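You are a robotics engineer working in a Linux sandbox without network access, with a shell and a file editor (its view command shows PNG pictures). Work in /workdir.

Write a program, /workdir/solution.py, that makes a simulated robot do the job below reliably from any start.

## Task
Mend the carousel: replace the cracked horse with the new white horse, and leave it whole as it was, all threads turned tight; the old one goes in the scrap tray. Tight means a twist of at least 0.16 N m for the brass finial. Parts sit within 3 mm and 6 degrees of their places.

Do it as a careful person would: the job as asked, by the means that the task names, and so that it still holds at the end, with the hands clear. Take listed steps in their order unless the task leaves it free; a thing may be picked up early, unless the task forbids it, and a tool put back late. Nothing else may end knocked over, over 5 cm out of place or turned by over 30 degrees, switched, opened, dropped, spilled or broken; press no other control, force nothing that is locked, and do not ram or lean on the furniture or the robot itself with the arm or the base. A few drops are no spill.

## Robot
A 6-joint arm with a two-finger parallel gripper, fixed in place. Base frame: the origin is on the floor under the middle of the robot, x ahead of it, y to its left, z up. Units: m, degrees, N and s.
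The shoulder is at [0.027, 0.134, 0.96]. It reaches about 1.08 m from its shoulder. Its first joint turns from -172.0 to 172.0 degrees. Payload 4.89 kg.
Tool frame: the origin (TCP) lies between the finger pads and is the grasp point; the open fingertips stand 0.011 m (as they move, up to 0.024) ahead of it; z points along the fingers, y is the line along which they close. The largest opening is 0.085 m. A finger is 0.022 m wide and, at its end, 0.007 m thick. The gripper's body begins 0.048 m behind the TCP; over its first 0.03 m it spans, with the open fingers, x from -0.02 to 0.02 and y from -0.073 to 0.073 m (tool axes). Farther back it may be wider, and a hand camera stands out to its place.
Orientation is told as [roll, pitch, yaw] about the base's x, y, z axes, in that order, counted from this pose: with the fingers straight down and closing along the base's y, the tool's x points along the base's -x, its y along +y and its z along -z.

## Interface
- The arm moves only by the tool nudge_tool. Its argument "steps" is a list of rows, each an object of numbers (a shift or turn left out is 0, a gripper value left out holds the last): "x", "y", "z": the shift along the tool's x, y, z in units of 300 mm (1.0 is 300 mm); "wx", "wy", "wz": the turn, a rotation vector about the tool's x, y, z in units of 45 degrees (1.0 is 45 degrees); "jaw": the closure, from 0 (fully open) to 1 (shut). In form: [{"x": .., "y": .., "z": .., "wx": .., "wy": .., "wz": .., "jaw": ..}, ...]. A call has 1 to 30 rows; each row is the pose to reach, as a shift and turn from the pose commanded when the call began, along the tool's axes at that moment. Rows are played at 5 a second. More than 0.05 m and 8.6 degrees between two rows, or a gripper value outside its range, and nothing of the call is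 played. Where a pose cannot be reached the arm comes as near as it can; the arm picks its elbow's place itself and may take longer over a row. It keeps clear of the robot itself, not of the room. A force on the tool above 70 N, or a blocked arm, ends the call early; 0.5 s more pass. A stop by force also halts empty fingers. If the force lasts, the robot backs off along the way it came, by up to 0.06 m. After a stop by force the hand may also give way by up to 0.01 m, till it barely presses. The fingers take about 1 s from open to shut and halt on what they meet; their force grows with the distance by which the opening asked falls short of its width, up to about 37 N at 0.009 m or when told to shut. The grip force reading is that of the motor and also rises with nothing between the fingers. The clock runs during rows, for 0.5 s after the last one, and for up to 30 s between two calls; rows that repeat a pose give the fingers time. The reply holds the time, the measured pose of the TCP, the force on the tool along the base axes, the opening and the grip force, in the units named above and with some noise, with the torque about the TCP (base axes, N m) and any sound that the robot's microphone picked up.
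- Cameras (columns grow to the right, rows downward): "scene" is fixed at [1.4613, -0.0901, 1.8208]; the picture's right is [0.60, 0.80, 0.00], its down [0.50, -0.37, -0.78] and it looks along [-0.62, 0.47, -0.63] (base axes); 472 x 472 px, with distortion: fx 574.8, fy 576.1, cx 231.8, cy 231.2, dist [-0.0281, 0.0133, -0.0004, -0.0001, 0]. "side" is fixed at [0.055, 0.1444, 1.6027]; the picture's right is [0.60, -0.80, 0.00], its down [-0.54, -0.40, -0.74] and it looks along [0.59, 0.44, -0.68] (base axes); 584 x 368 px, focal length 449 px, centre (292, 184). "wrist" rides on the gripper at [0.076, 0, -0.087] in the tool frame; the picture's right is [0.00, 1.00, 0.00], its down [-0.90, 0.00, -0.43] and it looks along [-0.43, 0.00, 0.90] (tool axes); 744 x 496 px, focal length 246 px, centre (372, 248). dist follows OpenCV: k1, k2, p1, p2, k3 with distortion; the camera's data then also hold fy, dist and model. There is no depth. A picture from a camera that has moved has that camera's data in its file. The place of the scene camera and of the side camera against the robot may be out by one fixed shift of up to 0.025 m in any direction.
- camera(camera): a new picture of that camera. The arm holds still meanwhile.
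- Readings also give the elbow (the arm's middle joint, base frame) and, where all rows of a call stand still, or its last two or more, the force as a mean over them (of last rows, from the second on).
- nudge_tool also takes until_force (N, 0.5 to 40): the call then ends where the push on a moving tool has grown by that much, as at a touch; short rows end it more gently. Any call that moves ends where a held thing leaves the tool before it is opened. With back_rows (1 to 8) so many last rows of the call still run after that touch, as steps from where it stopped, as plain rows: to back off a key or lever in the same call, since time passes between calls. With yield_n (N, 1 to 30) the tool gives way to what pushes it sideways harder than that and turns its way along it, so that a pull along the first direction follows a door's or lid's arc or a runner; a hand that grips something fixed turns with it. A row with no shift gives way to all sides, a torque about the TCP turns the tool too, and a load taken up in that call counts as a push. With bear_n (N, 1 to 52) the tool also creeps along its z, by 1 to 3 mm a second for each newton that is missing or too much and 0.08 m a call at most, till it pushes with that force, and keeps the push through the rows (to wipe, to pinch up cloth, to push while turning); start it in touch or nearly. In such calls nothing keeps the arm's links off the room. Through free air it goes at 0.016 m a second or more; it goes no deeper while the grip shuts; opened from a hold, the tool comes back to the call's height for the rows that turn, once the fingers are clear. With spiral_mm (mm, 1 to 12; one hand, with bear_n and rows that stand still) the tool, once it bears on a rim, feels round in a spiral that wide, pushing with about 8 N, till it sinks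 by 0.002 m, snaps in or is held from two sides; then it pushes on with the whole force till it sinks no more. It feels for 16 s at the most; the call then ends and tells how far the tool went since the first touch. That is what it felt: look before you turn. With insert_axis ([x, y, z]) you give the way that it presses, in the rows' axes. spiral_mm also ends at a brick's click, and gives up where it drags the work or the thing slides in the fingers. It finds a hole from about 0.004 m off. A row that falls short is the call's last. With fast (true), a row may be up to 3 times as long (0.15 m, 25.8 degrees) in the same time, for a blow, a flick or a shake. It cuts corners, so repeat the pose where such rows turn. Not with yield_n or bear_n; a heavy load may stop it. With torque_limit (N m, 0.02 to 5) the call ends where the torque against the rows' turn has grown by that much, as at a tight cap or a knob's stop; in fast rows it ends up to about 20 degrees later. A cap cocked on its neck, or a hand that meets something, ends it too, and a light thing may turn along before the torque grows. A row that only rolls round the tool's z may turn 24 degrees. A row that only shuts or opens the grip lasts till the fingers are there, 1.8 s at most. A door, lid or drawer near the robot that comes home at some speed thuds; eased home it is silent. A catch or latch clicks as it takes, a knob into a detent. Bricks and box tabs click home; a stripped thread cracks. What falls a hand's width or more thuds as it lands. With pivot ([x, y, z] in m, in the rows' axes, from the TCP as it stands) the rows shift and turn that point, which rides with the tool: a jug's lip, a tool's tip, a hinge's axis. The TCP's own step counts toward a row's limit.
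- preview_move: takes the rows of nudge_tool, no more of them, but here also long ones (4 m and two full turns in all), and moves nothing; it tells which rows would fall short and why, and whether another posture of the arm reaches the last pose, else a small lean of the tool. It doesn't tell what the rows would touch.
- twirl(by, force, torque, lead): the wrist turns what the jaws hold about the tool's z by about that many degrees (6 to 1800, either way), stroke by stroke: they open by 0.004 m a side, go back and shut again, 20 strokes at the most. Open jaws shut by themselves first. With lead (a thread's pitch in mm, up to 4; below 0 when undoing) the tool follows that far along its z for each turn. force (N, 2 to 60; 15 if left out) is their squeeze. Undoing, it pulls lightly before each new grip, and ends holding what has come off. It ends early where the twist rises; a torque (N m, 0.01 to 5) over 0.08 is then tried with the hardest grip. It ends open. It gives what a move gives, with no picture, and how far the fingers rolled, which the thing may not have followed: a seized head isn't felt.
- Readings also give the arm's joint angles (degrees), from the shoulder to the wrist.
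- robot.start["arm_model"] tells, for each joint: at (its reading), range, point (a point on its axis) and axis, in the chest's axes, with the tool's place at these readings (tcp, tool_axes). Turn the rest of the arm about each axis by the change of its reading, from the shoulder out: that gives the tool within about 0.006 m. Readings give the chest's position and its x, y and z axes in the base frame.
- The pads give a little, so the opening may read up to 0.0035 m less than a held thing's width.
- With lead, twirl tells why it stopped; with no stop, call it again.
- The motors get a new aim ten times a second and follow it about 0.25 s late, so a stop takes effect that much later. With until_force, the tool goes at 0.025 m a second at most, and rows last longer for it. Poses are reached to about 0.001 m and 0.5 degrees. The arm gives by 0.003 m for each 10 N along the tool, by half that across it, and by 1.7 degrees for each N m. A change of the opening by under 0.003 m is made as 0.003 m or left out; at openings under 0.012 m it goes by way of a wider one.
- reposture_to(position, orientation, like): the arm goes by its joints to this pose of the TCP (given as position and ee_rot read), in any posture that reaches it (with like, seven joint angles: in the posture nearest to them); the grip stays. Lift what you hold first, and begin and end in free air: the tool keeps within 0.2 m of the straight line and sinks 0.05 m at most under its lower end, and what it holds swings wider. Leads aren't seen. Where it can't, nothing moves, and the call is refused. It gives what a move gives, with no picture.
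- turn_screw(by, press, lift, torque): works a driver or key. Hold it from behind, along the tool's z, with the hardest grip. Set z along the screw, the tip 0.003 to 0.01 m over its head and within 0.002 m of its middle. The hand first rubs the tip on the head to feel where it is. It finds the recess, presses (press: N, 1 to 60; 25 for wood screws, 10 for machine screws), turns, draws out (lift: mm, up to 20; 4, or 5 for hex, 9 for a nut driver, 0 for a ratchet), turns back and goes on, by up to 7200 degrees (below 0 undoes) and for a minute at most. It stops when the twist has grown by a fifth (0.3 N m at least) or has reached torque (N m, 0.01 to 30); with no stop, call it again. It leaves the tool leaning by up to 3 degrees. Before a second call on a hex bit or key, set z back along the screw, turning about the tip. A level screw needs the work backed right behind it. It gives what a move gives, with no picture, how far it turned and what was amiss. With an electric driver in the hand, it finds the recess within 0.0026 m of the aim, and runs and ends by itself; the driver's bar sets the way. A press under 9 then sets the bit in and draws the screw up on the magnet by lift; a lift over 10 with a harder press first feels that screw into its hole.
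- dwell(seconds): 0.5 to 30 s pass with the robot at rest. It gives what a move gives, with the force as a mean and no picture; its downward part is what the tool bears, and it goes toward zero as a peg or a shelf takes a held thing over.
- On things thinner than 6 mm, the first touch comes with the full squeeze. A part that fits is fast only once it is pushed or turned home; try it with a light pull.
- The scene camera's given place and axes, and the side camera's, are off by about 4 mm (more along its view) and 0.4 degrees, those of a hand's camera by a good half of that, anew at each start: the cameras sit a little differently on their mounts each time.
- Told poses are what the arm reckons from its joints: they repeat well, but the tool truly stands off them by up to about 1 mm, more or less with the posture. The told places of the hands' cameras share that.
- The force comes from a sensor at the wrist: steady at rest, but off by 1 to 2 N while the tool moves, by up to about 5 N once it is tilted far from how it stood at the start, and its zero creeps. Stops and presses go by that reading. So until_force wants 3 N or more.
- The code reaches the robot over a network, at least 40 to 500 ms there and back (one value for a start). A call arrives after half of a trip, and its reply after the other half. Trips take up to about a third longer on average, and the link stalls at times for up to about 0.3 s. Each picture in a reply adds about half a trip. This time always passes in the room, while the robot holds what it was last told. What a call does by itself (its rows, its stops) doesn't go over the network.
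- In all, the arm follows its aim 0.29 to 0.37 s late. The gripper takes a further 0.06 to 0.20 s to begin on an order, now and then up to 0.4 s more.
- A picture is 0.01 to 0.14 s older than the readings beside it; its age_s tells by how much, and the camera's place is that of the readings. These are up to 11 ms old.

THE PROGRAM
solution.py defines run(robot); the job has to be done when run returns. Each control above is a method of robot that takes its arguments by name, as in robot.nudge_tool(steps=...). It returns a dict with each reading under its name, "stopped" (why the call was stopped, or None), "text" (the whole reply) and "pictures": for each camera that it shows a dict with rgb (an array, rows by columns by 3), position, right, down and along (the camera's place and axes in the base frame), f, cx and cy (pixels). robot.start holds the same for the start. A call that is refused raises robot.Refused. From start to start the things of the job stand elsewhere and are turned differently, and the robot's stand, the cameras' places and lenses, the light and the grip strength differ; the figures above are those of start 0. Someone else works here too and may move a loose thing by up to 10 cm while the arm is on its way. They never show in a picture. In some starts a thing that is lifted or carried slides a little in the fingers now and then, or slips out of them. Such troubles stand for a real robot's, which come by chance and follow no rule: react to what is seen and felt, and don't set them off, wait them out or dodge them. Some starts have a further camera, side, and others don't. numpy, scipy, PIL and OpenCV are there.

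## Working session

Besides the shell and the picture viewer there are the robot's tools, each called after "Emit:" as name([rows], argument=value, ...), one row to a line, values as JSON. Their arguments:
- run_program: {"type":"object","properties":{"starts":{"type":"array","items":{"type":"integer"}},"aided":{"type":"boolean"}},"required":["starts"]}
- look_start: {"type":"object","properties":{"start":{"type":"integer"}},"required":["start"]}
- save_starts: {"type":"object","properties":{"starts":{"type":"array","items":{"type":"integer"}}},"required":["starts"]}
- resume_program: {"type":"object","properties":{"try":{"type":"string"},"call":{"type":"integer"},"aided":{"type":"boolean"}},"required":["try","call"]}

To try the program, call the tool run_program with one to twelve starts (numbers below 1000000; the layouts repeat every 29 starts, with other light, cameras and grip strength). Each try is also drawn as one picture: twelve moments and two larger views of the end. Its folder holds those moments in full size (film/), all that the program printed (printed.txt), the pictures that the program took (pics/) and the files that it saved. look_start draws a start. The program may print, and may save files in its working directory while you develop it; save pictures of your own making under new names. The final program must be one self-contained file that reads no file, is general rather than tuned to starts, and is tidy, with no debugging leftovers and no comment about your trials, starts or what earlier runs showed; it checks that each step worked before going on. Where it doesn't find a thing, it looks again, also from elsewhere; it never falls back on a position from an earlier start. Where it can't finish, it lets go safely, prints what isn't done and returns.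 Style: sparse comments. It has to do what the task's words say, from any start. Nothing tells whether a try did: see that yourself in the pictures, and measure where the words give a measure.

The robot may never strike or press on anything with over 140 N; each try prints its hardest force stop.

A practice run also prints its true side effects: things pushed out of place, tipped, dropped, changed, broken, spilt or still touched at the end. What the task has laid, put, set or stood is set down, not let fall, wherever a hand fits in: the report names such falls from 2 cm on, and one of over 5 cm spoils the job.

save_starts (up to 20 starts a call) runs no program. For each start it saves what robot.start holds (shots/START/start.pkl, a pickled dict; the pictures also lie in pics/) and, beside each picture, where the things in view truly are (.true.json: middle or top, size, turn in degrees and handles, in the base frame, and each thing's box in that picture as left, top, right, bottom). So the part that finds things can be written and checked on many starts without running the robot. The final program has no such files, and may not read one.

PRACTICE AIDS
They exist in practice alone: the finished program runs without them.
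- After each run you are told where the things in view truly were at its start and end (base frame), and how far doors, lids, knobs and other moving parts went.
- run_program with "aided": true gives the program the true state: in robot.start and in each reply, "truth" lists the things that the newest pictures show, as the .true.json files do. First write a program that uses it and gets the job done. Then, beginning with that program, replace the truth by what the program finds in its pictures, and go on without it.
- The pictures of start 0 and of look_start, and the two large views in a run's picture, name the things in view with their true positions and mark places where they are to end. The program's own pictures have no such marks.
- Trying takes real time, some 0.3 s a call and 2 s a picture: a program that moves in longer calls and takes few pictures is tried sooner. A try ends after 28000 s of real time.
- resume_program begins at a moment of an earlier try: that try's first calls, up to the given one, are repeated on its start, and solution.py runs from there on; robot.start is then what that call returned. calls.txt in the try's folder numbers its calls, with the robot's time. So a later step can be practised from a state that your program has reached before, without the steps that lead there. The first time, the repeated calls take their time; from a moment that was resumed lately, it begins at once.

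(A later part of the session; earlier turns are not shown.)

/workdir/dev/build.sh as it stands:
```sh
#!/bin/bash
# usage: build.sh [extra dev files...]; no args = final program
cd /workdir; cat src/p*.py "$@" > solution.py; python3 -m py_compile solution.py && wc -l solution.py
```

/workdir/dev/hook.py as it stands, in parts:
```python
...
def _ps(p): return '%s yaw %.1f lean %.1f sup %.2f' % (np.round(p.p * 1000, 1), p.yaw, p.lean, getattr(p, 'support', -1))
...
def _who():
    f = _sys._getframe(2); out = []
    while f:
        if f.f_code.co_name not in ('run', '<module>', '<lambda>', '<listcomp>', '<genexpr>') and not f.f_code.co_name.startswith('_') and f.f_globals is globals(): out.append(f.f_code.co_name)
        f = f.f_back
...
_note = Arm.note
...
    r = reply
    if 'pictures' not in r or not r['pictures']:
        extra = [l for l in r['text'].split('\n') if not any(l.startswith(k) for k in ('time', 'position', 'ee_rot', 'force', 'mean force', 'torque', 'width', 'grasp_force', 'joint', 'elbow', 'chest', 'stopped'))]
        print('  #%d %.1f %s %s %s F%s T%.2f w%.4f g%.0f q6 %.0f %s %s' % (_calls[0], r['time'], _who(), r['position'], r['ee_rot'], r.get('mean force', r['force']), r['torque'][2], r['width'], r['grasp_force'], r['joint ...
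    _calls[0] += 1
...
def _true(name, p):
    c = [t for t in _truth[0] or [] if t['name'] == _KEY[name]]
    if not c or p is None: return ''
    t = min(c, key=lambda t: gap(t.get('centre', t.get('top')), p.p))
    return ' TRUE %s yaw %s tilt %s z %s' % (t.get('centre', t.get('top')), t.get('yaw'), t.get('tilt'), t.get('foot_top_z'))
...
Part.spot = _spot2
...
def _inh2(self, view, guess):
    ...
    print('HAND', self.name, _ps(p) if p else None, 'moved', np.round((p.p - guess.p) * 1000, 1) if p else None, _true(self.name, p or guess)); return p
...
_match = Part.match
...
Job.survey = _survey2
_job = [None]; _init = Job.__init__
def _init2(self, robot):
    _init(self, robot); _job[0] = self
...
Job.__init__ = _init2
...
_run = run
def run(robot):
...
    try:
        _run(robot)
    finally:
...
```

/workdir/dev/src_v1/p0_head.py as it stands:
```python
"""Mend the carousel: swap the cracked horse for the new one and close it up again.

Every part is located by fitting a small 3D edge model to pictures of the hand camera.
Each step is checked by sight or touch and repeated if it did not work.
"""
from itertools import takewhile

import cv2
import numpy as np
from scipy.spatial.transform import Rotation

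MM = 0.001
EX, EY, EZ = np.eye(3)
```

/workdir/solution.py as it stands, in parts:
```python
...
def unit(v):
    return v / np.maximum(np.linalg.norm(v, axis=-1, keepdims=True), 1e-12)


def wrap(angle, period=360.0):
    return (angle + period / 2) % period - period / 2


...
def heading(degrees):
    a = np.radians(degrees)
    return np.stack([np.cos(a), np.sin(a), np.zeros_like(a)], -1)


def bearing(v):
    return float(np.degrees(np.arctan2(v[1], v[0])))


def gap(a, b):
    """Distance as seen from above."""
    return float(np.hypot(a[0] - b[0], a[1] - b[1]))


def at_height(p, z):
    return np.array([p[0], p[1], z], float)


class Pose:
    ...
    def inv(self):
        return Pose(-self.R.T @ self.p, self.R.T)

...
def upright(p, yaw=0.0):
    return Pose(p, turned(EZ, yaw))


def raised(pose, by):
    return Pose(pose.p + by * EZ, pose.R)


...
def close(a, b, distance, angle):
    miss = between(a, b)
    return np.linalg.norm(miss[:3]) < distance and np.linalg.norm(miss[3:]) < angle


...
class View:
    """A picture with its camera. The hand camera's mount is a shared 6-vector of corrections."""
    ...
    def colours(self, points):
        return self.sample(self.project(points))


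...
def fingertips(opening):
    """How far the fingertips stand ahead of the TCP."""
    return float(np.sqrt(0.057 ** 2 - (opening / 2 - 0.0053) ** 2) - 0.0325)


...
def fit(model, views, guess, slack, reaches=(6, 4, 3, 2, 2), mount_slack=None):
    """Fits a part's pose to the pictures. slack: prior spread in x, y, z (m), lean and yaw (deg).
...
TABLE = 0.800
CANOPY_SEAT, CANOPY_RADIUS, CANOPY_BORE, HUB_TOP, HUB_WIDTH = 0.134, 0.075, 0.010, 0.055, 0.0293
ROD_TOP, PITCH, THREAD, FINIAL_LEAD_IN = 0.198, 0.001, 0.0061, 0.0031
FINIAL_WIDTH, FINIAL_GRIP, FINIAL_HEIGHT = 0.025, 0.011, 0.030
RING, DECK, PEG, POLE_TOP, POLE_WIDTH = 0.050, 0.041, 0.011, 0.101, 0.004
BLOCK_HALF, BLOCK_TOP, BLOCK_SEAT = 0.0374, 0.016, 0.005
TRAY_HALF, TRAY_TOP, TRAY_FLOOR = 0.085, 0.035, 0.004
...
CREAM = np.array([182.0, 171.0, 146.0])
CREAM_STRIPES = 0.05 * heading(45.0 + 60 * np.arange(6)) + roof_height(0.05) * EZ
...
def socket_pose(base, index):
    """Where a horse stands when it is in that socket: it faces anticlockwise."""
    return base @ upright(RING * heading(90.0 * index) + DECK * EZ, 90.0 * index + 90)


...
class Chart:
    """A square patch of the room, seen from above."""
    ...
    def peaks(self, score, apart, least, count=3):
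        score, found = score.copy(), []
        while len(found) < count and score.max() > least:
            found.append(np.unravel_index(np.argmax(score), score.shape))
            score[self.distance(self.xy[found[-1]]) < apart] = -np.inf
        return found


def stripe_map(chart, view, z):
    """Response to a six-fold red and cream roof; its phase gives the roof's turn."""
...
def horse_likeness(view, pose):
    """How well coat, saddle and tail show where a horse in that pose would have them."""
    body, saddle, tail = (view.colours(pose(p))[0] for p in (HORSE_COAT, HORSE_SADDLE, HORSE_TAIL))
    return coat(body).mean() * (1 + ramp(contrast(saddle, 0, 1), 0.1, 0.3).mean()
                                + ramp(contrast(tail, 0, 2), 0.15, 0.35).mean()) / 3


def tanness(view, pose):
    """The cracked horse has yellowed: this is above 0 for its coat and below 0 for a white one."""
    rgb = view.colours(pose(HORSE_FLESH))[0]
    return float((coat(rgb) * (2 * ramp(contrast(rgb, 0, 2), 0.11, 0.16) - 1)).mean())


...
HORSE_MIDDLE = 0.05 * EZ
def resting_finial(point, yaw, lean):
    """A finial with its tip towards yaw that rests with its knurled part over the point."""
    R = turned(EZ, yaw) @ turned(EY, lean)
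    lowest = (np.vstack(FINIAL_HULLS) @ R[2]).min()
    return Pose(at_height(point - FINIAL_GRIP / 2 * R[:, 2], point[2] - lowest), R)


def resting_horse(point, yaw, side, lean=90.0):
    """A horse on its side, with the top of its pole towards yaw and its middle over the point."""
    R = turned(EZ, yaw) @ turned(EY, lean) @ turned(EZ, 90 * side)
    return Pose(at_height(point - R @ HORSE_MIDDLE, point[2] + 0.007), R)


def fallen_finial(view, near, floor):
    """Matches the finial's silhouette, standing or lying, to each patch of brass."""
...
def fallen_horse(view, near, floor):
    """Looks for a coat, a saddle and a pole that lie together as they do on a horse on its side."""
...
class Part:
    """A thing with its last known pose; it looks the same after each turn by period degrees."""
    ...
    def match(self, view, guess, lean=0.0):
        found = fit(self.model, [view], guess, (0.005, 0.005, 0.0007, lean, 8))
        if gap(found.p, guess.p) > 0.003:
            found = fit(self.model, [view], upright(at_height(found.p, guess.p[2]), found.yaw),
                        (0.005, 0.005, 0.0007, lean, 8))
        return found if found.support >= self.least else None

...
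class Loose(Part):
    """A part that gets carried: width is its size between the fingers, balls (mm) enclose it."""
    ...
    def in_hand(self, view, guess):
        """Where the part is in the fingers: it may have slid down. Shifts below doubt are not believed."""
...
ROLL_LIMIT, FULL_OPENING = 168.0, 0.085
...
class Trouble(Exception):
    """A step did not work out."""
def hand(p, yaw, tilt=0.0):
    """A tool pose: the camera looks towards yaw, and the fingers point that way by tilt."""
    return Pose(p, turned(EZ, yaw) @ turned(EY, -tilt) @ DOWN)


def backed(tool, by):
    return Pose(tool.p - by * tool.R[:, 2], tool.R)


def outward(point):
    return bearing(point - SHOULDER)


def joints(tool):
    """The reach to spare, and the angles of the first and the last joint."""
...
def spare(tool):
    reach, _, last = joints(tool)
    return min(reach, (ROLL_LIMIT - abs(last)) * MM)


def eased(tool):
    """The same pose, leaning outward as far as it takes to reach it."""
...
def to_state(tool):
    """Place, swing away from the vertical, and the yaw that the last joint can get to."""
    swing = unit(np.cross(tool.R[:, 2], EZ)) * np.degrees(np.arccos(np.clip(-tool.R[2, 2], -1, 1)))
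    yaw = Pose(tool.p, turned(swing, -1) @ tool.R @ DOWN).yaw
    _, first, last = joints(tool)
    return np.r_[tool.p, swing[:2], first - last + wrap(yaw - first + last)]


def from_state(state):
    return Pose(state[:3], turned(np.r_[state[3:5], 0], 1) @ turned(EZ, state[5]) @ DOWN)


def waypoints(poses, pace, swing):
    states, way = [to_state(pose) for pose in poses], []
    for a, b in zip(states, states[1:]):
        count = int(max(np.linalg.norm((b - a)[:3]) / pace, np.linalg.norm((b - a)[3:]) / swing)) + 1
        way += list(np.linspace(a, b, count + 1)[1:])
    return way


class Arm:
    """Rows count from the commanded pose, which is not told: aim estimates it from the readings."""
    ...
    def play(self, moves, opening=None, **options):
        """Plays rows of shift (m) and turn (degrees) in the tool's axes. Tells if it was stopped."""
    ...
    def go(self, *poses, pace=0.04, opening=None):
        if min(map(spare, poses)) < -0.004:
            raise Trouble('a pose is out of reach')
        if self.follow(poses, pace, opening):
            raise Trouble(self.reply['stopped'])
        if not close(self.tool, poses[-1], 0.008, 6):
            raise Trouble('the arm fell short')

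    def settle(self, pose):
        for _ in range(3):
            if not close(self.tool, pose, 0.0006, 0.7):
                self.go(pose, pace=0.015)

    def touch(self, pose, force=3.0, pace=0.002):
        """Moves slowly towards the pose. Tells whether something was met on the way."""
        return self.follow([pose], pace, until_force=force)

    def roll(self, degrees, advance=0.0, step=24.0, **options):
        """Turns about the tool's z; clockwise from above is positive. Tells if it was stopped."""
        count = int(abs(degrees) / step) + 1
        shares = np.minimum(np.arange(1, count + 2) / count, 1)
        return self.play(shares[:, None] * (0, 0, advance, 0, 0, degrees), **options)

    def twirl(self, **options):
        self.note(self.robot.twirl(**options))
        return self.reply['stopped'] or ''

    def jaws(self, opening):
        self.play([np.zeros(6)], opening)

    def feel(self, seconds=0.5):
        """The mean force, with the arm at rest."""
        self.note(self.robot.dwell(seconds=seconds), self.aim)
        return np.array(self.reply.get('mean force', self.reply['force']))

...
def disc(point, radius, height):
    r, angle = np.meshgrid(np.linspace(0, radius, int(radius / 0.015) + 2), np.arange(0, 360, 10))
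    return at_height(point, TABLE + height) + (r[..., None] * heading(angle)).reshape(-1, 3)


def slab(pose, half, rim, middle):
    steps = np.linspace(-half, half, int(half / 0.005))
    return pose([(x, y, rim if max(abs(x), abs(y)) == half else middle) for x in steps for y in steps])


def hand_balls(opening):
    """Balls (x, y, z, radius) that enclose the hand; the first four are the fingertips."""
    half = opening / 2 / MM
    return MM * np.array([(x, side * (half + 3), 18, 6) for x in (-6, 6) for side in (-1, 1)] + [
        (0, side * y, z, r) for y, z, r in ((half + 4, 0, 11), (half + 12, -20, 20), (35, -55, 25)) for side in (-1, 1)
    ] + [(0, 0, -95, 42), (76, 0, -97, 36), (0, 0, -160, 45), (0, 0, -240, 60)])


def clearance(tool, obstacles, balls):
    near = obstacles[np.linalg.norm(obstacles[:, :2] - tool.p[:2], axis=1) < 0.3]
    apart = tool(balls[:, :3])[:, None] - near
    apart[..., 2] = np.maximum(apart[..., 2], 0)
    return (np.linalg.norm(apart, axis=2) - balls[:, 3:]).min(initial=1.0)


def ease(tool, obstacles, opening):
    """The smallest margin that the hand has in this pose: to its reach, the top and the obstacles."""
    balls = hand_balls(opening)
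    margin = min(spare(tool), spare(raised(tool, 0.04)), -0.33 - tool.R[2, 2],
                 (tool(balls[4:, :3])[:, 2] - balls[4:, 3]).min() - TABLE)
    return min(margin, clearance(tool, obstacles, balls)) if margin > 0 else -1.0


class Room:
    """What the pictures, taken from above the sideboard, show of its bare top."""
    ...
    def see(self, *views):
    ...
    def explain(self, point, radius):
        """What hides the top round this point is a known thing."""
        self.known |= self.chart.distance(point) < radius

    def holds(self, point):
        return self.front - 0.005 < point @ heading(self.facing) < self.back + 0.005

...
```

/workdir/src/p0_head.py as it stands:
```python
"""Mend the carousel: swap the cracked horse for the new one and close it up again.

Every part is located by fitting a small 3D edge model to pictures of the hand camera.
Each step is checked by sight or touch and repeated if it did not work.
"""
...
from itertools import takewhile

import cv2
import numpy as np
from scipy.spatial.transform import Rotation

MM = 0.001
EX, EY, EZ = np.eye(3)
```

```bash
cd /workdir; cat > src/p5_job.py <<'E'


# ---------------------------------------------------------------- handling the parts

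CRUISE, CARRY = 1.06, TABLE + 0.064
FINIAL_TCP, HUB_PINCH, POLE_PINCH = 0.0259, 0.0425, 0.093
NUDGES = 0.0013 * np.vstack([np.zeros((2, 3)), heading(np.array([0, 180, 90, 270])),
                             1.6 * heading(np.array([45, 225, 135, 315]))])


def finial_grip(point, yaw):
    return hand(point + FINIAL_TCP * EZ, yaw)


def hub_grip(point, yaw):
    return backed(hand(point + HUB_PINCH * EZ, yaw, 15), fingertips(HUB_WIDTH))


def pole_grip(horse, swing, tilt):
    return backed(hand(horse(POLE_PINCH * EZ), horse.yaw + 90 + swing, tilt), 0.015)


def low_grips(part, floor, askew):
    """Grips on a fallen part, closing across its axis or askew by those angles."""
    pinch, tip = part.pose(part.pinch * EZ), bearing(part.pose.R[:, 2])
    for swing in askew:
        for side, tilt in ((0, -40), (0, -55), (180, 25), (0, -20), (180, 0), (0, 0), (0, 25), (180, -20), (180, -40)):
            cos, sin, _ = heading(abs(tilt))
            depth = min(0.011, (pinch[2] - floor - 0.002 - 0.011 * sin) / cos)
            yield backed(hand(pinch, tip + swing + side, tilt), fingertips(part.width) - depth)


class Bench:
    """The arm, the things on the sideboard, and ways to find, take and place them."""

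    def __init__(self, robot):
        self.arm = Arm(robot)
        self.base = Part('carousel', base_model, base_guesses, 90)
        self.block = Part('block', block_model, block_guesses, 90)
        self.tray = Part('tray', tray_model, tray_guesses, 90, 0.45)
        skirt = [(*(57 * heading(angle))[:2], 18, 19) for angle in range(0, 360, 20)]
        self.canopy = Loose('canopy', canopy_model, HUB_WIDTH, skirt + [(0, 0, 30, 30)],
                            guesses=canopy_guesses, period=60)
        self.finial = Loose('finial', finial_model, FINIAL_WIDTH, [(0, 0, 12, 15)], fallen_finial,
                            FINIAL_GRIP / 2, doubt=0.0025, guesses=finial_guesses, period=0.01, least=0.45)
        body = [(0, 0, 7, 7), (0, 0, 25, 7), (0, 0, 90, 7)] + [(x, 0, z, 11) for x in (-20, 0, 20) for z in (40, 60)]
        self.old, self.new = (Loose(name, horse_model, POLE_WIDTH, body, fallen_horse, 0.086, least=0.5)
                              for name in ('cracked horse', 'new horse'))
        self.centre = self.room = self.held = self.grasp = None
        self.tried = []

    # ---- what stands where

    def obstacles(self, *without):
        clouds = {self.base: np.vstack([disc(self.centre, CANOPY_RADIUS, 0.16), disc(self.centre, 0.02, ROD_TOP)]),
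                  self.tray: slab(self.tray.pose, TRAY_HALF, TRAY_TOP, TRAY_FLOOR),
                  self.block: slab(self.block.pose, BLOCK_HALF, BLOCK_TOP, BLOCK_TOP),
                  self.new: disc(self.new.pose.p if self.new.pose else self.block.pose.p, 0.03, 0.107)}
        for part, radius, height in ((self.canopy, CANOPY_RADIUS, HUB_TOP), (self.finial, 0.02, FINIAL_HEIGHT)):
            if part.pose and part.pose.p[2] < TABLE + 0.03:
                clouds[part] = disc(part.pose.p, radius, height)
        return np.vstack([self.room.obstacles()] +
                         [cloud for part, cloud in clouds.items() if part not in (self.held, *without)])

    def floor(self, point):
        """The height at which a thing would lie there, or None off the sideboard."""
        for part, half, height in ((self.tray, TRAY_HALF, TRAY_FLOOR), (self.block, BLOCK_HALF, BLOCK_TOP)):
            if np.abs(part.pose.inv()(point)[:2]).max() < half:
                return TABLE + height
        if gap(point, self.centre) < CANOPY_RADIUS:
            return TABLE + DECK - 0.002
        return TABLE if self.room.holds(point) else None

    def parking(self, part, radius, grip, taken=np.zeros((0, 3))):
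        """The best free spot for a part, and the hand's yaw there."""
        obstacles = self.obstacles(part)
        free = self.room.free(np.vstack([obstacles, taken]))[::3, ::3] - radius
        best, spot = -1.0, None
        for xy, margin in zip(self.room.chart.xy[::3, ::3][free > 0], free[free > 0]):
            point = at_height(xy, TABLE)
            for swing in (0, 30, -30):
                yaw, cost = outward(point) + swing, 0.04 * gap(point, self.centre) + 0.00003 * abs(swing)
                if min(0.025, margin) - cost > best:
                    room = min(0.025, margin, ease(grip(point, yaw), obstacles, part.width + 0.016))
                    if room > 0 and room - cost > best:
                        best, spot = room - cost, (point, yaw)
        if spot is None:
            raise Trouble(f'there is no room for the {part.name}')
        return spot

    # ---- getting about and looking

    def travel(self, target, opening=None, height=CRUISE):
        arm, way = self.arm, []
        if gap(arm.tool.p, target.p) > 0.02:
            for end in (arm.tool, target):
                if end.p[2] < height - 0.003:
                    way += [eased(Pose(at_height(end.p, height), end.R))] * 2
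        arm.go(*way, target, opening=opening)

    def carry(self, *poses, past=()):
        """Takes the held part along the poses, no higher than what stands on the way calls for."""
        arm, part = self.arm, self.held
        load = np.c_[self.grasp(part.balls[:, :3]), part.balls[:, 3]]
        balls, obstacles = np.vstack([hand_balls(part.width), load]), self.obstacles(*past)
        way = [arm.aim] + [from_state(state) for state in waypoints([arm.aim, *poses], 0.025, 15)]
        heights = []
        for tool in way:
            bottom = (tool(load[:, :3])[:, 2] - load[:, 3]).min() - TABLE
            for lift in np.linspace(0.02, ROD_TOP + 0.007, 18) - bottom:
                if clearance(raised(tool, lift), obstacles, balls) > 0.012:
                    break
            heights.append(tool.p[2] + lift)
        heights = np.array([max(heights[max(k - 1, 0):k + 2]) for k in range(len(way))])
        heights = np.minimum(np.maximum.accumulate(heights), np.maximum.accumulate(heights[::-1])[::-1])
        heights[0], heights[-1] = max(heights[0], way[0].p[2]), max(heights[-1], way[-1].p[2])
        arm.go(*(Pose(at_height(tool.p, z), tool.R) for tool, z in zip(way, heights)), way[-1], pace=0.03)

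    def look(self):
        view = self.arm.look()
        if self.held:
            self.check_grip()
            self.held.pose = self.held.in_hand(view, self.arm.tool @ self.grasp)
            self.grasp = self.arm.tool.inv() @ self.held.pose
        return view

    def overviews(self):
        away = outward(self.centre)
        for back, side, z in ((0.12, 0, 1.17), (0.12, 0.18, 1.17), (0.14, -0.18, 1.17), (0.22, 0, 1.26)):
            point = self.centre - back * heading(away) + side * heading(away + 90)
            yield eased(hand(at_height(point, z), outward(point) + 20))

    def close_ups(self, point, distance):
        """Stances with a view of the point, the roomiest first."""
        obstacles = self.obstacles()
        stances = [backed(hand(point, outward(point) + swing, tilt), distance)
                   for tilt in (10, 28, -10) for swing in (0, 50, -50, 100, -100)]
        margins = [min(ease(stance, obstacles, 0.045), 0.02) for stance in stances]
        return [stances[k] for k in np.argsort(np.negative(margins), kind='stable') if margins[k] > 0]

    def search(self, part):
        for stance in self.overviews():
            self.travel(stance, None if self.held else FULL_OPENING)
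            view = self.arm.look()
            if part.spot(view, self.centre):
                return view
        raise Trouble(f'the {part.name} is not found')

    def sight(self, part, stance, opening=None, height=CRUISE):
        """Goes to the stance that belongs to the part's place, until the part is seen to be there."""
        for _ in range(5):
            before = part.pose
            self.travel(stance(), opening, height)
            view = self.look()
            if not part.spot(view):
                self.search(part)
            elif gap(part.pose.p, before.p) < 0.008 and abs(wrap(part.pose.yaw - before.yaw)) < 10:
                return view
        raise Trouble(f'the {part.name} does not stay put')

    def locate(self, part):
        """Finds the finial or a horse wherever it has come to rest, and gets a close look at it."""
        last = at_height(part.pose(part.pinch / 2 * EZ), TABLE)
        above = self.close_ups(last, 0.17)
        for stance in above[:1] + list(self.overviews()) + above[1:4]:
            self.travel(stance, 0.045)
            view = self.look()
            self.room.see(view)
            found = part.fallen(view, last, self.floor)
            for near in self.close_ups(found(part.pinch / 2 * EZ), 0.08)[:3] if found else ():
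                self.travel(near, 0.045, self.arm.tool.p[2] if gap(near.p, stance.p) < 0.06 else CRUISE)
                pose = part.fallen(self.look(), found.p, self.floor)
                if pose and gap(pose.p, found.p) < 0.06:
                    part.pose = pose
                    return
        raise Trouble(f'the {part.name} is not found')

    # ---- holding

    def check_grip(self):
        if self.arm.width < 0.4 * self.held.width:
            part, self.held = self.held, None
            part.pose = self.arm.tool @ self.grasp
            raise Trouble(f'the {part.name} is not in the fingers')

    def grip(self, part, tool, exact=True):
        arm = self.arm
        arm.settle(backed(tool, 0.02))
        if arm.touch(tool, 4.0, 0.005):
            arm.go(backed(tool, 0.03))
            raise Trouble(f'the fingers met something on their way to the {part.name}')
        arm.settle(tool)
        arm.jaws(0.0)
        self.held, self.grasp = part, arm.tool.inv() @ part.pose
        self.grasp.p[1] *= part is not self.finial
        self.check_grip()
        if exact and abs(arm.width - part.width) > 0.0028:
            self.release()
            raise Trouble(f'the {part.name} is not gripped properly')

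    def release(self):
        arm, part = self.arm, self.held
        part.pose, self.held = arm.tool @ self.grasp, None
        arm.jaws(part.width + 0.016)
        arm.go(eased(backed(arm.tool, 0.03)), pace=0.015)

    def tool_for(self, place):
        return place @ self.grasp.inv()

    def set_down(self, place):
        arm, tool = self.arm, self.tool_for(place)
        arm.go(raised(tool, 0.014), pace=0.02)
        if not arm.touch(raised(tool, -0.014)):
            raise Trouble(f'the {self.held.name} found nothing to rest on')
        self.check_grip()
        self.release()

    def park(self, grip, spot):
        point, yaw = spot
        self.carry(grip(point + 0.025 * EZ, yaw))
        self.look()
        self.set_down(upright(point, self.held.pose.yaw))

    def seat(self, place, depth, holder):
        """Lowers the held part by depth into place(), feeling round where it lands on the rim."""
        arm, part = self.arm, self.held
        for nudge in NUDGES:
            arm.settle(raised(self.tool_for(Pose(place().p + nudge, place().R)), depth + 0.003))
            rest = arm.feel()
            for _ in range(4):
                arm.touch(raised(self.tool_for(Pose(place().p + nudge, place().R)), -0.004))
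                push = at_height(arm.feel() - rest, 0)
                self.check_grip()
                if (arm.tool @ self.grasp).p[2] > place().p[2] + 0.0015:
                    self.look()
                left = (arm.tool @ self.grasp).p[2] - place().p[2]
                if left < (0.0015 if depth < 0.02 else 0.003):
                    return
                if left > depth - 0.003:
                    break
                nudge = nudge + 0.0005 * unit(push)
                arm.go(raised(self.tool_for(Pose(place().p + nudge, place().R)), left + 0.001), pace=0.005)
            arm.go(raised(arm.aim, depth + 0.005 - left), pace=0.01)
            holder.spot(self.look())
        raise Trouble(f'the {part.name} does not go in')

    def pick_up(self, part, goals, askew=(0,), past=()):
        """Lifts a fallen part with a grip that suits the earliest of the goals, and gives that goal."""
        obstacles, opening = self.obstacles(part, *past), part.width + 0.012
        grips = [tool for tool in low_grips(part, self.floor(part.pose(part.pinch * EZ)) or TABLE, askew)
                 if not any(close(tool, other, 0.004, 10) for other in self.tried)]
        margins = [ease(tool, obstacles, opening) for tool in grips]
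        for least, goal in ((least, goal) for least in (0.001, -0.006) for goal in goals):
            for tool, margin in zip(grips, margins):
                if margin > least and ease(goal @ part.pose.inv() @ tool, obstacles, opening) > 0.002:
                    self.tried.append(tool)
                    self.travel(backed(tool, 0.03), opening, min(CRUISE, self.arm.tool.p[2]))
                    self.grip(part, tool, exact=False)
                    self.arm.go(raised(self.arm.tool, 0.012), pace=0.006)
                    return goal
        raise Trouble(f'the {part.name} lies where the fingers cannot get at it')
E
cat > src/p6_steps.py <<'E'


# ---------------------------------------------------------------- the job

STROKE, TIGHT, ATTEMPTS = 236.0, 0.22, 5
STROKE_RISE = PITCH * STROKE / 360


class Job(Bench):
    def __init__(self, robot):
        super().__init__(robot)
        self.rise, self.threaded, self.scrapped = 0.0, True, False
        self.sweep = self.socket = self.canopy_yaw = None

    def survey(self):
        """Finds everything, and calibrates the hand camera on the canopy."""
        arm, canopy = self.arm, self.canopy
        chart = Chart((0, 0), 1.0, 0.006)
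        maps = [np.abs(stripe_map(chart, View(picture), TABLE + CANOPY_SEAT)).astype(np.float32)
                for picture in arm.robot.start['pictures'].values()]
        for cell in chart.peaks(sum(cv2.dilate(m, np.ones((9, 9))) + 0.3 * m for m in maps), 0.2, 0.0):
            self.centre = at_height(chart.xy[cell], TABLE)
            with suppress(Trouble):
                first = self.search(canopy)
                break
        else:
            raise Trouble('the carousel is not found')
        gains = CREAM / np.median(first.colours(canopy.pose(CREAM_STRIPES))[0], 0)
        first.rgb *= gains
        arm.balance *= gains
        facing, start = Room([first], canopy.pose.p).facing, canopy.pose
        views = [self.sight(canopy, lambda: hand(canopy.pose.p + 0.1 * EZ - 0.08 * heading(facing), facing, 25), 0.045)]
        high = min(facing + STROKE / 2, joints(finial_grip(canopy.pose.p, facing))[1] + ROLL_LIMIT - 8)
        self.sweep = high - STROKE, high
        for yaw in np.linspace(high, high - STROKE, 3):
            views.append(self.sight(canopy, lambda: self.over_finial(yaw)))
        if gap(start.p, canopy.pose.p) > 0.008:
            raise Trouble('the carousel has been moved')
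        guess = upright(at_height(canopy.pose.p, TABLE + CANOPY_SEAT), canopy.pose.yaw)
        canopy.pose = fit(canopy_model, [first] + views, guess, (0.005, 0.005, 0.001, 0, 3), (6, 4, 3, 2, 2, 2),
                          np.r_[[0.003] * 3, np.radians([0.4] * 3)])
        self.centre = at_height(canopy.pose.p, TABLE)
        self.room = Room(views[1:], self.centre)
        for part in (self.tray, self.block):
            if not any(part.spot(view, self.centre) for view in [first] + views):
                self.search(part)
        for point, radius in ((self.centre, 0.13), (self.tray.pose.p, 0.15), (self.block.pose.p, 0.1)):
            self.room.explain(point, radius)

    # ---- the finial

    def over_finial(self, yaw):
        return finial_grip(self.canopy.pose((0, 0, HUB_TOP + 0.03)), yaw)

    def grip_on_rod(self, yaw):
        view = self.sight(self.canopy, lambda: self.over_finial(yaw), 0.045)
        self.centre = at_height(self.canopy.pose.p, TABLE)
        self.tray.spot(view)
        self.block.spot(view)
        self.finial.pose = upright(self.canopy.pose((0, 0, HUB_TOP + self.rise)))
        self.grip(self.finial, finial_grip(self.finial.pose.p, yaw))

    def regrip(self, yaw, opening):
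        """Opens, goes round to that yaw on the carousel's axis, and closes to the opening."""
        arm = self.arm
        arm.jaws(FINIAL_WIDTH + 0.009)
        arm.roll(to_state(arm.aim)[5] - yaw)
        self.finial.pose = upright(self.canopy.pose((0, 0, HUB_TOP + self.rise)))
        arm.settle(finial_grip(self.finial.pose.p, yaw))
        arm.jaws(opening)
        self.grasp = arm.tool.inv() @ self.finial.pose
        self.grasp.p[1] = 0
        self.check_grip()

    def pull_test(self):
        """Tells whether the thread holds the finial."""
        arm = self.arm
        rest = arm.feel()
        arm.play([np.array([0, 0, -0.002, 0, 0, 0])] * 2)
        pull = rest[2] - arm.feel()[2]
        self.check_grip()
        arm.play([np.array([0, 0, 0.002, 0, 0, 0])] * 2)
        return pull > 1.3

    def finial_spot(self):
        canopy = self.canopy
        on_column = canopy.pose.p[2] > TABLE + 0.05 and not self.scrapped
        kept = self.parking(canopy, CANOPY_RADIUS + 0.006, hub_grip)[0] if on_column else self.centre
        return self.parking(self.finial, 0.03, finial_grip, disc(kept, CANOPY_RADIUS, 0))

    def stand_finial(self):
        """Sees to it that the finial stands free on the sideboard; gives the yaw to take it with."""
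        finial = self.finial
        for _ in range(6):
            self.locate(finial)
            obstacles = self.obstacles(finial)
            for yaw in outward(finial.pose.p) + np.array([0, 30, -30]):
                if finial.pose.lean < 10 and finial.pose.p[2] < TABLE + 0.002 \
                        and ease(finial_grip(finial.pose.p, yaw), obstacles, 0.045) > 0.002:
                    return yaw
            point = self.finial_spot()[0]
            yaws = self.room.facing + 180 + np.array(sorted(range(-180, 180, 30), key=abs))
            goals = [resting_finial(point, yaw, lean) for lean in (0, 20, 35, finial.pose.lean) for yaw in yaws]
            goal = self.pick_up(finial, goals, (0, 25, -25, 55, -55, 90))
            self.carry(self.tool_for(raised(goal, 0.025)))
            self.set_down(goal)
        raise Trouble('the finial does not stand up')

    def remove_finial(self):
        arm, first = self.arm, self.sweep[0]
        if self.threaded:
            self.grip_on_rod(first)
            for _ in range(16):
                arm.roll(-STROKE, -STROKE_RISE)
                self.rise = min(self.rise + STROKE_RISE, THREAD)
                if self.rise == THREAD and not self.pull_test():
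                    break
                self.regrip(first, 0.0)
            else:
                raise Trouble('the finial does not come off')
            self.threaded = False
            arm.go(raised(arm.aim, 0.012), pace=0.004)
        if self.held:
            self.look()
            self.park(finial_grip, self.finial_spot())
            if self.finial.spot(self.look()):
                return
        self.stand_finial()

    def start_thread(self):
        arm, finial, canopy = self.arm, self.finial, self.canopy
        if not self.held:
            yaw = self.stand_finial()
            self.sight(finial, lambda: finial_grip(finial.pose.p + 0.03 * EZ, yaw), 0.045, self.arm.tool.p[2])
            self.grip(finial, finial_grip(finial.pose.p, yaw))
            arm.go(raised(arm.aim, 0.012), pace=0.006)
        for _ in range(3):
            before = canopy.pose
            self.carry(finial_grip(at_height(canopy.pose.p, TABLE + ROD_TOP + 0.012), self.room.facing))
            if not canopy.spot(self.look()):
                raise Trouble('the canopy is not seen')
            self.centre = at_height(canopy.pose.p, TABLE)
            if gap(before.p, canopy.pose.p) < 0.008:
                break
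        turn = finial.pose.yaw
        self.seat(lambda: upright(canopy.pose((0, 0, ROD_TOP - CANOPY_SEAT - FINIAL_LEAD_IN)), turn),
                  FINIAL_LEAD_IN, canopy)
        self.rise = THREAD
        for _ in range(3):
            self.regrip(self.sweep[1], 0.0)
            arm.roll(STROKE, step=12.0, bear_n=4.0)
            if self.pull_test():
                self.rise, self.threaded = THREAD - STROKE_RISE, True
                return
        raise Trouble('the thread does not catch')

    def screw_on(self):
        arm = self.arm
        if self.threaded:
            self.grip_on_rod(self.room.facing)
        else:
            self.start_thread()
        for _ in range(16):
            self.regrip(self.sweep[1], FINIAL_WIDTH - 0.0035)
            slow = self.rise < STROKE_RISE + 0.7 * PITCH
            stopped = arm.roll(STROKE, min(STROKE_RISE, self.rise), 9.0 if slow else 24.0, torque_limit=0.08)
            self.rise = max(self.rise - STROKE_RISE, 0.0)
            if stopped and slow:
                break
        self.rise = 0.0
        self.regrip(self.room.facing, 0.0)
        if not any('torque asked' in arm.twirl(by=180, torque=TIGHT, lead=1.0) for _ in range(3)):
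            raise Trouble('the finial does not get tight')
        self.release()

    # ---- the canopy

    def take_canopy(self):
        canopy = self.canopy

        def grip():
            grips = [hub_grip(canopy.pose.p, outward(canopy.pose.p) + swing) for swing in (0, 30, -30, 60, -60)]
            obstacles = self.obstacles(canopy, self.base if canopy.pose.p[2] > TABLE + 0.05 else None)
            return max(grips, key=lambda tool: min(ease(tool, obstacles, 0.045), 0.005))

        view = self.sight(canopy, lambda: backed(grip(), 0.035), 0.045)
        self.tray.spot(view)
        self.block.spot(view)
        on_column = canopy.pose.p[2] > TABLE + 0.05
        if on_column:
            self.centre, self.canopy_yaw = at_height(canopy.pose.p, TABLE), self.canopy_yaw or canopy.pose.yaw
        self.grip(canopy, grip())
        self.arm.go(raised(self.arm.aim, ROD_TOP - CANOPY_SEAT + 0.008 if on_column else 0.02), pace=0.01)

    def remove_canopy(self):
        if not self.held:
            self.take_canopy()
        self.look()
        self.park(hub_grip, self.parking(self.canopy, CANOPY_RADIUS + 0.006, hub_grip))
        if not self.canopy.spot(self.look()):
            raise Trouble('the canopy does not stand on the sideboard')

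    def close_canopy(self):
        arm, canopy = self.arm, self.canopy
        if not self.held:
            self.take_canopy()
        self.look()
        turn = canopy.pose.yaw - to_state(arm.tool)[5] + outward(self.centre)
        turn += wrap(self.canopy_yaw - turn, 60)

        def place():
            return upright(self.base.pose(CANOPY_SEAT * EZ), turn)

        self.carry(self.tool_for(raised(place(), ROD_TOP - CANOPY_SEAT + 0.01)))
        self.look()
        self.seat(place, ROD_TOP - CANOPY_SEAT - CANOPY_BORE, self.base)
        self.release()
        if not canopy.spot(self.look()) or np.linalg.norm(canopy.pose.p - place().p) > 0.003:
            raise Trouble('the canopy does not sit on its column')

    # ---- the horses

    def place(self):
        return socket_pose(self.base.pose, self.socket)

    def find_cracked(self):
        base, facing = self.base, self.room.facing
        for swing in (0, 50, -50):
            self.travel(hand(at_height(self.centre - 0.07 * heading(facing + swing), 1.04), facing + swing, 20), 0.02)
            view = self.look()
            if not base.spot(view, self.centre):
                view = self.search(base)
            self.centre = at_height(base.pose.p, TABLE)
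            tans = [tanness(view, socket_pose(base.pose, k)) for k in range(4)]
            if max(tans) > 0.3:
                self.socket = int(np.argmax(tans))
                return
        raise Trouble('no horse looks cracked')

    def in_socket(self, horse):
        """Looks at the socket from close by, and tells whether that horse stands in it."""
        view = self.sight(self.base, lambda: backed(pole_grip(self.place(), 0, 35), 0.035), 0.02)
        self.centre = at_height(self.base.pose.p, TABLE)
        found = horse.match(view, self.place(), 1.5)
        tan = tanness(view, self.place()) * (1 if horse is self.old else -1)
        if found and tan > 0.2 and horse_likeness(view, found) > 0.5 and close(found, self.place(), 0.003, 8):
            horse.pose = found
            return True
        return False

    def round_carousel(self, target):
        """Carries a horse to the target, on an arc that keeps it off the carousel."""
        ends = []
        for tool in (self.arm.tool, target):
            offset = (tool @ self.grasp).p - self.centre
            ends.append(np.r_[gap(offset, (0, 0)), bearing(offset), offset[2], to_state(tool)])
        ends[1][1] = ends[0][1] + wrap(ends[1][1] - ends[0][1])
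        way = []
        for radius, angle, z, *state in np.linspace(*ends, 7)[1:]:
            R = from_state(np.array(state)).R
            way.append(Pose(self.centre + radius * heading(angle) + z * EZ - R @ self.grasp.p, R))
        self.carry(*way, past=[self.base])

    def beds(self, side, lean):
        """Poses of a horse that lies in the tray."""
        return [resting_horse(self.tray.pose((0, 0, TRAY_FLOOR)) - 0.012 * heading(yaw), yaw, side, lean)
                for yaw in self.room.facing + 180 + np.array(sorted(range(-180, 180, 15), key=abs))]

    def scrap_old(self):
        arm, old, tray = self.arm, self.old, self.tray
        if not self.held and not self.scrapped and self.in_socket(old):
            self.grip(old, pole_grip(old.pose, 0, 35))
            arm.go(raised(arm.aim, CARRY - old.pose.p[2]), pace=0.006)
            tray.spot(self.look())
            arm.go(Pose(arm.aim.p + 0.06 * unit(at_height(old.pose.p - self.centre, 0)), arm.aim.R), pace=0.03)
        elif not self.held:
            old.pose = old.pose or self.place()
            self.locate(old)
            if self.scrapped and self.in_tray(old.pose):
                return
            self.pick_up(old, self.beds(-np.sign(old.pose.R[2, 1]), 90))
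        standing = (arm.tool @ self.grasp).lean < 45
        side = np.sign(self.grasp.R[2, 1])

        def bed():
            obstacles = self.obstacles(tray)
            return max(self.beds(side, 78 if standing else 90),
                       key=lambda pose: min(ease(self.tool_for(pose), obstacles, 0.02), 0.015))

        for _ in range(4):
            before = tray.pose
            if standing:
                self.round_carousel(self.tool_for(upright(at_height(tray.pose.p, CARRY), self.room.facing - 90)))
            else:
                self.carry(self.tool_for(raised(bed(), 0.045)))
            if not tray.spot(self.look()):
                self.search(tray)
            elif gap(before.p, tray.pose.p) < 0.01:
                break
        goal = bed()
        self.carry(self.tool_for(raised(goal, 0.03)))
        self.look()
        self.set_down(goal)
        self.scrapped = True
        found = fallen_horse(self.look(), tray.pose.p, self.floor)
        if not found or not self.in_tray(found):
            raise Trouble('the cracked horse is not seen in the tray')

    def in_tray(self, horse):
        ends = self.tray.pose.inv()(horse([(0, 0, 0), (0, 0, POLE_TOP)]))
        return np.abs(ends[:, :2]).max() < TRAY_HALF and ends[:, 2].max() < TRAY_TOP

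    def take_new(self):
        """Takes the new horse off its block. Tells whether it stood there."""
        arm, new, block = self.arm, self.new, self.block

        def aloof():
            away = outward(block.pose.p)
            return eased(hand(at_height(block.pose.p - 0.06 * heading(away), 1.02), away + 20, 15))

        view = self.sight(block, aloof, 0.02)
        stand = max((upright(BLOCK_SEAT * EZ, 90 * k) for k in range(4)),
                    key=lambda pose: horse_likeness(view, block.pose @ pose))
        if horse_likeness(view, block.pose @ stand) < 0.5:
            return False
        obstacles = self.obstacles(new)

        def margin(choice):
            here, there = (pole_grip(pose, *choice) for pose in (block.pose @ stand, self.place()))
            return min(0.012, ease(here, obstacles, 0.02), spare(there), spare(raised(there, 0.03)))

        choice = max(((swing, tilt) for tilt in (25, 35, 10) for swing in (0, -15, 15, -30, 30, -45, 45)), key=margin)
        view = self.sight(block, lambda: backed(pole_grip(block.pose @ stand, *choice), 0.035), height=0.99)
        found = new.match(view, block.pose @ stand, 1.5)
        if not found:
            return False
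        new.pose = found
        self.grip(new, pole_grip(new.pose, *choice))
        arm.go(raised(arm.aim, 0.02), pace=0.006)
        return True

    def stand_new(self):
        """Puts the new horse back on its block after a fall, or else where it can be gripped for that."""
        new, block = self.new, self.block
        new.pose = new.pose or block.pose
        self.locate(new)
        yaws = sorted(block.pose.yaw + 90 * np.arange(4), key=lambda yaw: abs(wrap(yaw + 90 - outward(block.pose.p))))
        goals = [upright(block.pose(BLOCK_SEAT * EZ), yaw) for yaw in yaws]
        with suppress(Trouble):
            point = self.parking(new, 0.055, finial_grip)[0]
            goals += [resting_horse(point, self.room.facing + 180 + swing, -np.sign(new.pose.R[2, 1]))
                      for swing in (0, 40, -40, 80, -80)]
        goal = self.pick_up(new, goals)
        self.carry(self.tool_for(raised(goal, 0.03)))
        if goal.lean > 45:
            self.set_down(goal)
        else:
            stand = block.pose.inv() @ goal
            block.spot(self.look())
            self.seat(lambda: block.pose @ stand, PEG, block)
            self.release()

    def fit_new(self):
        arm, new, base = self.arm, self.new, self.base
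        for _ in range(4):
            if self.held or self.take_new():
                break
            if self.in_socket(new):
                return
            self.stand_new()
        else:
            raise Trouble('the new horse cannot be taken')
        base.spot(self.look())
        for _ in range(3):
            self.centre = at_height(base.pose.p, TABLE)
            self.round_carousel(self.tool_for(self.place() @ upright((0, -0.06, CARRY - TABLE - DECK))))
            if not base.spot(self.look()):
                self.search(base)
            elif gap(self.centre, base.pose.p) < 0.008:
                break
        arm.go(self.tool_for(raised(self.place(), CARRY - TABLE - DECK)), pace=0.02)
        base.spot(self.look())
        self.seat(self.place, PEG, base)
        self.release()
        if not self.in_socket(new):
            raise Trouble('the new horse does not sit in its socket')

    # ---- when a step has failed

    def recover(self):
        """Gets the hand into free air; it keeps what it holds, unless the thread holds that too."""
        arm = self.arm
        arm.feel(2.0)
        with suppress(Trouble):
            if self.held is self.finial and self.threaded:
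                self.release()
            elif self.held:
                self.check_grip()
        if not self.held:
            arm.jaws(max(arm.width, 0.02) + 0.004 * (arm.width < 0.04))
        arm.go(eased(raised(arm.aim, 0.03)), pace=0.01)

    def finish(self):
        """Puts down what is still held, and takes the hand away."""
        with suppress(Trouble):
            if self.held:
                part, grasp = self.held, self.grasp
                point = self.parking(part, 0.08 if part is self.canopy else 0.05, finial_grip)[0]
                yaw, side = self.room.facing + 180, np.sign(grasp.R[2, 1])
                goal = resting_horse(point, yaw, side, 78) if part in (self.old, self.new) else \
                    upright(point, (self.arm.tool @ grasp).yaw)
                self.carry(self.tool_for(raised(goal, 0.025)))
                self.set_down(goal)
        with suppress(Trouble):
            if self.centre is not None:
                self.travel(next(self.overviews()))


def run(robot):
    job = Job(robot)
    steps = [(job.survey, 'find the parts'), (job.remove_finial, 'take the finial off'),
             (job.remove_canopy, 'take the canopy off'), (job.find_cracked, 'find the cracked horse'),
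             (job.scrap_old, 'lay the cracked horse in the tray'), (job.fit_new, 'fit the new horse'),
             (job.close_canopy, 'put the canopy back'), (job.screw_on, 'screw the finial tight')]
    failures = 0
    while steps and failures < ATTEMPTS:
        step, task = steps[0]
        try:
            step()
            steps, failures = steps[1:], 0
        except (Trouble, robot.Refused) as trouble:
            failures += 1
            print(f'Could not {task}: {trouble}.')
            with suppress(Trouble, robot.Refused):
                job.recover()
    with suppress(robot.Refused):
        job.finish()
    print('Not done: ' + '; '.join(task for _, task in steps) + '.' if steps else 'The carousel is mended.')
E
sed -i 's/^from itertools import takewhile/from contextlib import suppress\nfrom itertools import takewhile/' src/p0_head.py
python3 - <<'E'
f='/workdir/dev/hook.py'; s=open(f).read()
s=s.replace("""def _note2(self, reply):
    _note(self, reply) if True else None""","""def _note2(self, reply, aim=None):
    _note(self, reply, aim)""")
s=s.replace("_inh = Part.in_hand","_inh = Loose.in_hand").replace("Part.in_hand = _inh2","Loose.in_hand = _inh2")
s=s.replace("r['stopped'] or '', extra or '')","(r['stopped'] or '').split(';')[0].replace('the force on the tool changed by as much as was asked', 'TOUCH'), extra or '')").replace("return '.'.join(out[::-1])","return '.'.join(n for n in out[::-1] if n not in ('follow', 'play', 'note'))")
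i=s.index("_job = [None]")
s=s[:i]+'''_job = [None]; _init = Job.__init__
def _init2(self, robot):
    _init(self, robot); _job[0] = self
    for part in (self.finial, self.old, self.new):
        part.fallen = (lambda fn, part: lambda view, *a: _fallen(fn, part, view, *a))(part.fallen, part)
Job.__init__ = _init2
def _fallen(fn, part, view, *a):
    p = fn(view, *a); q = p and Pose(p((0, 0, 0.015 if 'finial' in part.name else 0.0505)))
    print('FALLEN', part.name, view.name, (_ps(p) + ' tip %.0f mid %s' % (bearing(p.R[:, 2]), np.round(q.p * 1000))) if p else None, _true(part.name, q or part.pose)); return p
_run = run
def run(robot):
    t0 = _time.process_time()
    try:
        _run(robot)
    finally:
        print('CPU %.0f' % (_time.process_time() - t0)); print(' ' * 1500)
'''
open(f,'w').write(s)
E
dev/build.sh dev/hook.py; python3 -m pyflakes solution.py 2>/dev/null | head; cat > dev/t15.py <<'E'
from dev.lib import *
import time
for s in (1,5,3,7,9,10,12):
    for n in ('v11','v12') if s in (1,5) else ('v11',):
        v=view(f'015_start{s}',n,ld(f'015_start{s}',n)['mount']); t=tru(v,'carousel base')[0]; c=np.array(t['centre']); c[2]=0.8
        out=[]
        for off in (0,0.07):
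            b=Part('b',base_model,base_guesses,90); ok=b.spot(v,c+off*EX); out.append(ok and ps(b.pose))
        print(s,n,t['centre'][:2],t['yaw'],out, np.round([tanness(v,socket_pose(b.pose,k)) for k in range(4)],2) if ok else '')
for n in ('v07','v08','v09','v10'):
    v=view('015_start4',n,ld('015_start4',n)['mount']); t0=time.time(); p=fallen_finial(v,np.array([0.35,0.78,0.8]),lambda p:0.8 if 0.485<p[1]<0.9 else None); print(n,p and (ps(p),bearing(p.R[:,2])),round(time.time()-t0,2),[(t['centre'],t['yaw'],t['tilt']) for t in tru(v,'brass finial')])
for s in (3,6,7):
  for v in views(f'015_start{s}'):
    if 'fit_new' in v.d['who'] and tru(v,'cracked horse') and tru(v,'scrap tray'):
        t=tru(v,'cracked horse')[0]; t0=time.time(); p=fallen_horse(v,np.array(t['centre'])+0.03,lambda p:0.804); print(s,v.name,round(np.linalg.norm(v.eye-t['centre']),2),p and (np.round(p(HORSE_MIDDLE)*1000),round(p.lean),round(p.support,2)),t['centre'],round(time.time()-t0,2))
E
python3 -m dev.t15
```

```text
1699 solution.py
1 v11 [0.474, 0.638] 10.0 ['[475.63 637.15 800.06] yaw 9.42 lean 0.00 sup 0.66', '[475.61 637.11 800.08] yaw 9.34 lean 0.00 sup 0.66'] [-0.17 -0.36 -0.7   0.57]
1 v12 [0.474, 0.638] 10.0 [False, '[475.91 636.76 800.08] yaw 9.09 lean 0.00 sup 0.51'] [-0.29 -0.65 -0.56  0.71]
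5 v11 [0.47, 0.58] 9.0 ['[469.94 578.2  799.69] yaw 8.89 lean 0.00 sup 0.74', False] 
5 v12 [0.47, 0.58] 9.0 ['[470.2  577.59 800.05] yaw 7.72 lean 0.00 sup 0.62', '[470.14 577.5  800.07] yaw 7.74 lean 0.00 sup 0.61'] [-0.21 -0.61 -0.57  0.69]
3 v11 [0.535, 0.654] -1.0 ['[535.62 653.76 799.92] yaw -0.78 lean 0.00 sup 0.79', '[535.62 653.76 799.91] yaw -0.78 lean 0.00 sup 0.79'] [-0.08 -0.22 -0.71  0.57]
7 v11 [0.59, 0.6] 8.0 ['[590.59 598.97 800.06] yaw 8.34 lean 0.00 sup 0.77', '[590.59 598.97 800.05] yaw 8.35 lean 0.00 sup 0.77'] [-0.13 -0.34 -0.7   0.51]
9 v11 [0.522, 0.71] 23.0 ['[523.05 709.07 800.28] yaw 22.58 lean 0.00 sup 0.76', '[522.99 709.2  800.25] yaw 29.71 lean 0.00 sup 0.53'] [-0.38 -0.71 -0.84  0.24]
10 v11 [0.475, 0.674] 20.0 ['[475.5  673.55 799.81] yaw 20.43 lean 0.00 sup 0.74', '[475.5  673.52 799.81] yaw 20.44 lean 0.00 sup 0.74'] [-0.23 -0.61 -0.67  0.5 ]
12 v11 [0.475, 0.643] 13.0 ['[474.91 642.8  799.65] yaw 12.83 lean 0.00 sup 0.72', '[474.9  642.79 799.65] yaw 12.83 lean 0.00 sup 0.70'] [-0.14 -0.44 -0.68  0.49]
v07 ('[388.47 784.58 816.33] yaw -68.00 lean 120.00 sup 0.70', 112.0) 0.03 [([0.391, 0.796, 0.809], -169.0, 123)]
v08 ('[387.48 799.81 816.33] yaw 84.00 lean 120.00 sup 0.65', -96.00000000000001) 0.05 [([0.391, 0.796, 0.809], -169.0, 123)]
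v09 ('[389.97 784.57 816.33] yaw -60.00 lean 120.00 sup 0.72', 119.99999999999999) 0.07 [([0.391, 0.796, 0.809], -169.0, 123)]
v10 None 0.04 [([0.391, 0.796, 0.809], -169.0, 123)]
3 v18 0.48 None [0.309, 0.67, 0.811] 0.72
3 v19 0.45 None [0.309, 0.67, 0.811] 0.7
3 v20 0.46 None [0.309, 0.67, 0.811] 0.67
3 v21 0.38 (array([311., 669., 812.]), 90, np.float64(0.79)) [0.309, 0.67, 0.811] 0.69
3 v22 0.35 (array([310., 670., 811.]), 91, np.float64(0.74)) [0.309, 0.67, 0.811] 0.71
3 v23 0.36 (array([311., 670., 811.]), 90, np.float64(0.74)) [0.309, 0.67, 0.811] 0.69
6 v17 0.38 None [0.358, 0.569, 0.811] 0.7
6 v18 0.39 None [0.358, 0.569, 0.811] 0.68
6 v19 0.39 (array([356., 573., 813.]), 87, np.float64(0.61)) [0.358, 0.569, 0.811] 0.67
6 v20 0.36 None [0.358, 0.569, 0.811] 0.7
6 v21 0.33 None [0.358, 0.569, 0.811] 0.7
6 v22 0.34 None [0.358, 0.569, 0.811] 0.68
7 v18 0.46 None [0.355, 0.619, 0.811] 0.69
7 v19 0.45 None [0.355, 0.619, 0.811] 0.69
7 v20 0.46 None [0.355, 0.619, 0.811] 0.67
7 v21 0.41 (array([357., 619., 811.]), 91, np.float64(0.82)) [0.355, 0.619, 0.811] 0.67
7 v22 0.37 (array([356., 619., 810.]), 92, np.float64(0.8)) [0.355, 0.619, 0.811] 0.67
7 v23 0.39 (array([356., 619., 810.]), 92, np.float64(0.78)) [0.355, 0.619, 0.811] 0.67
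```

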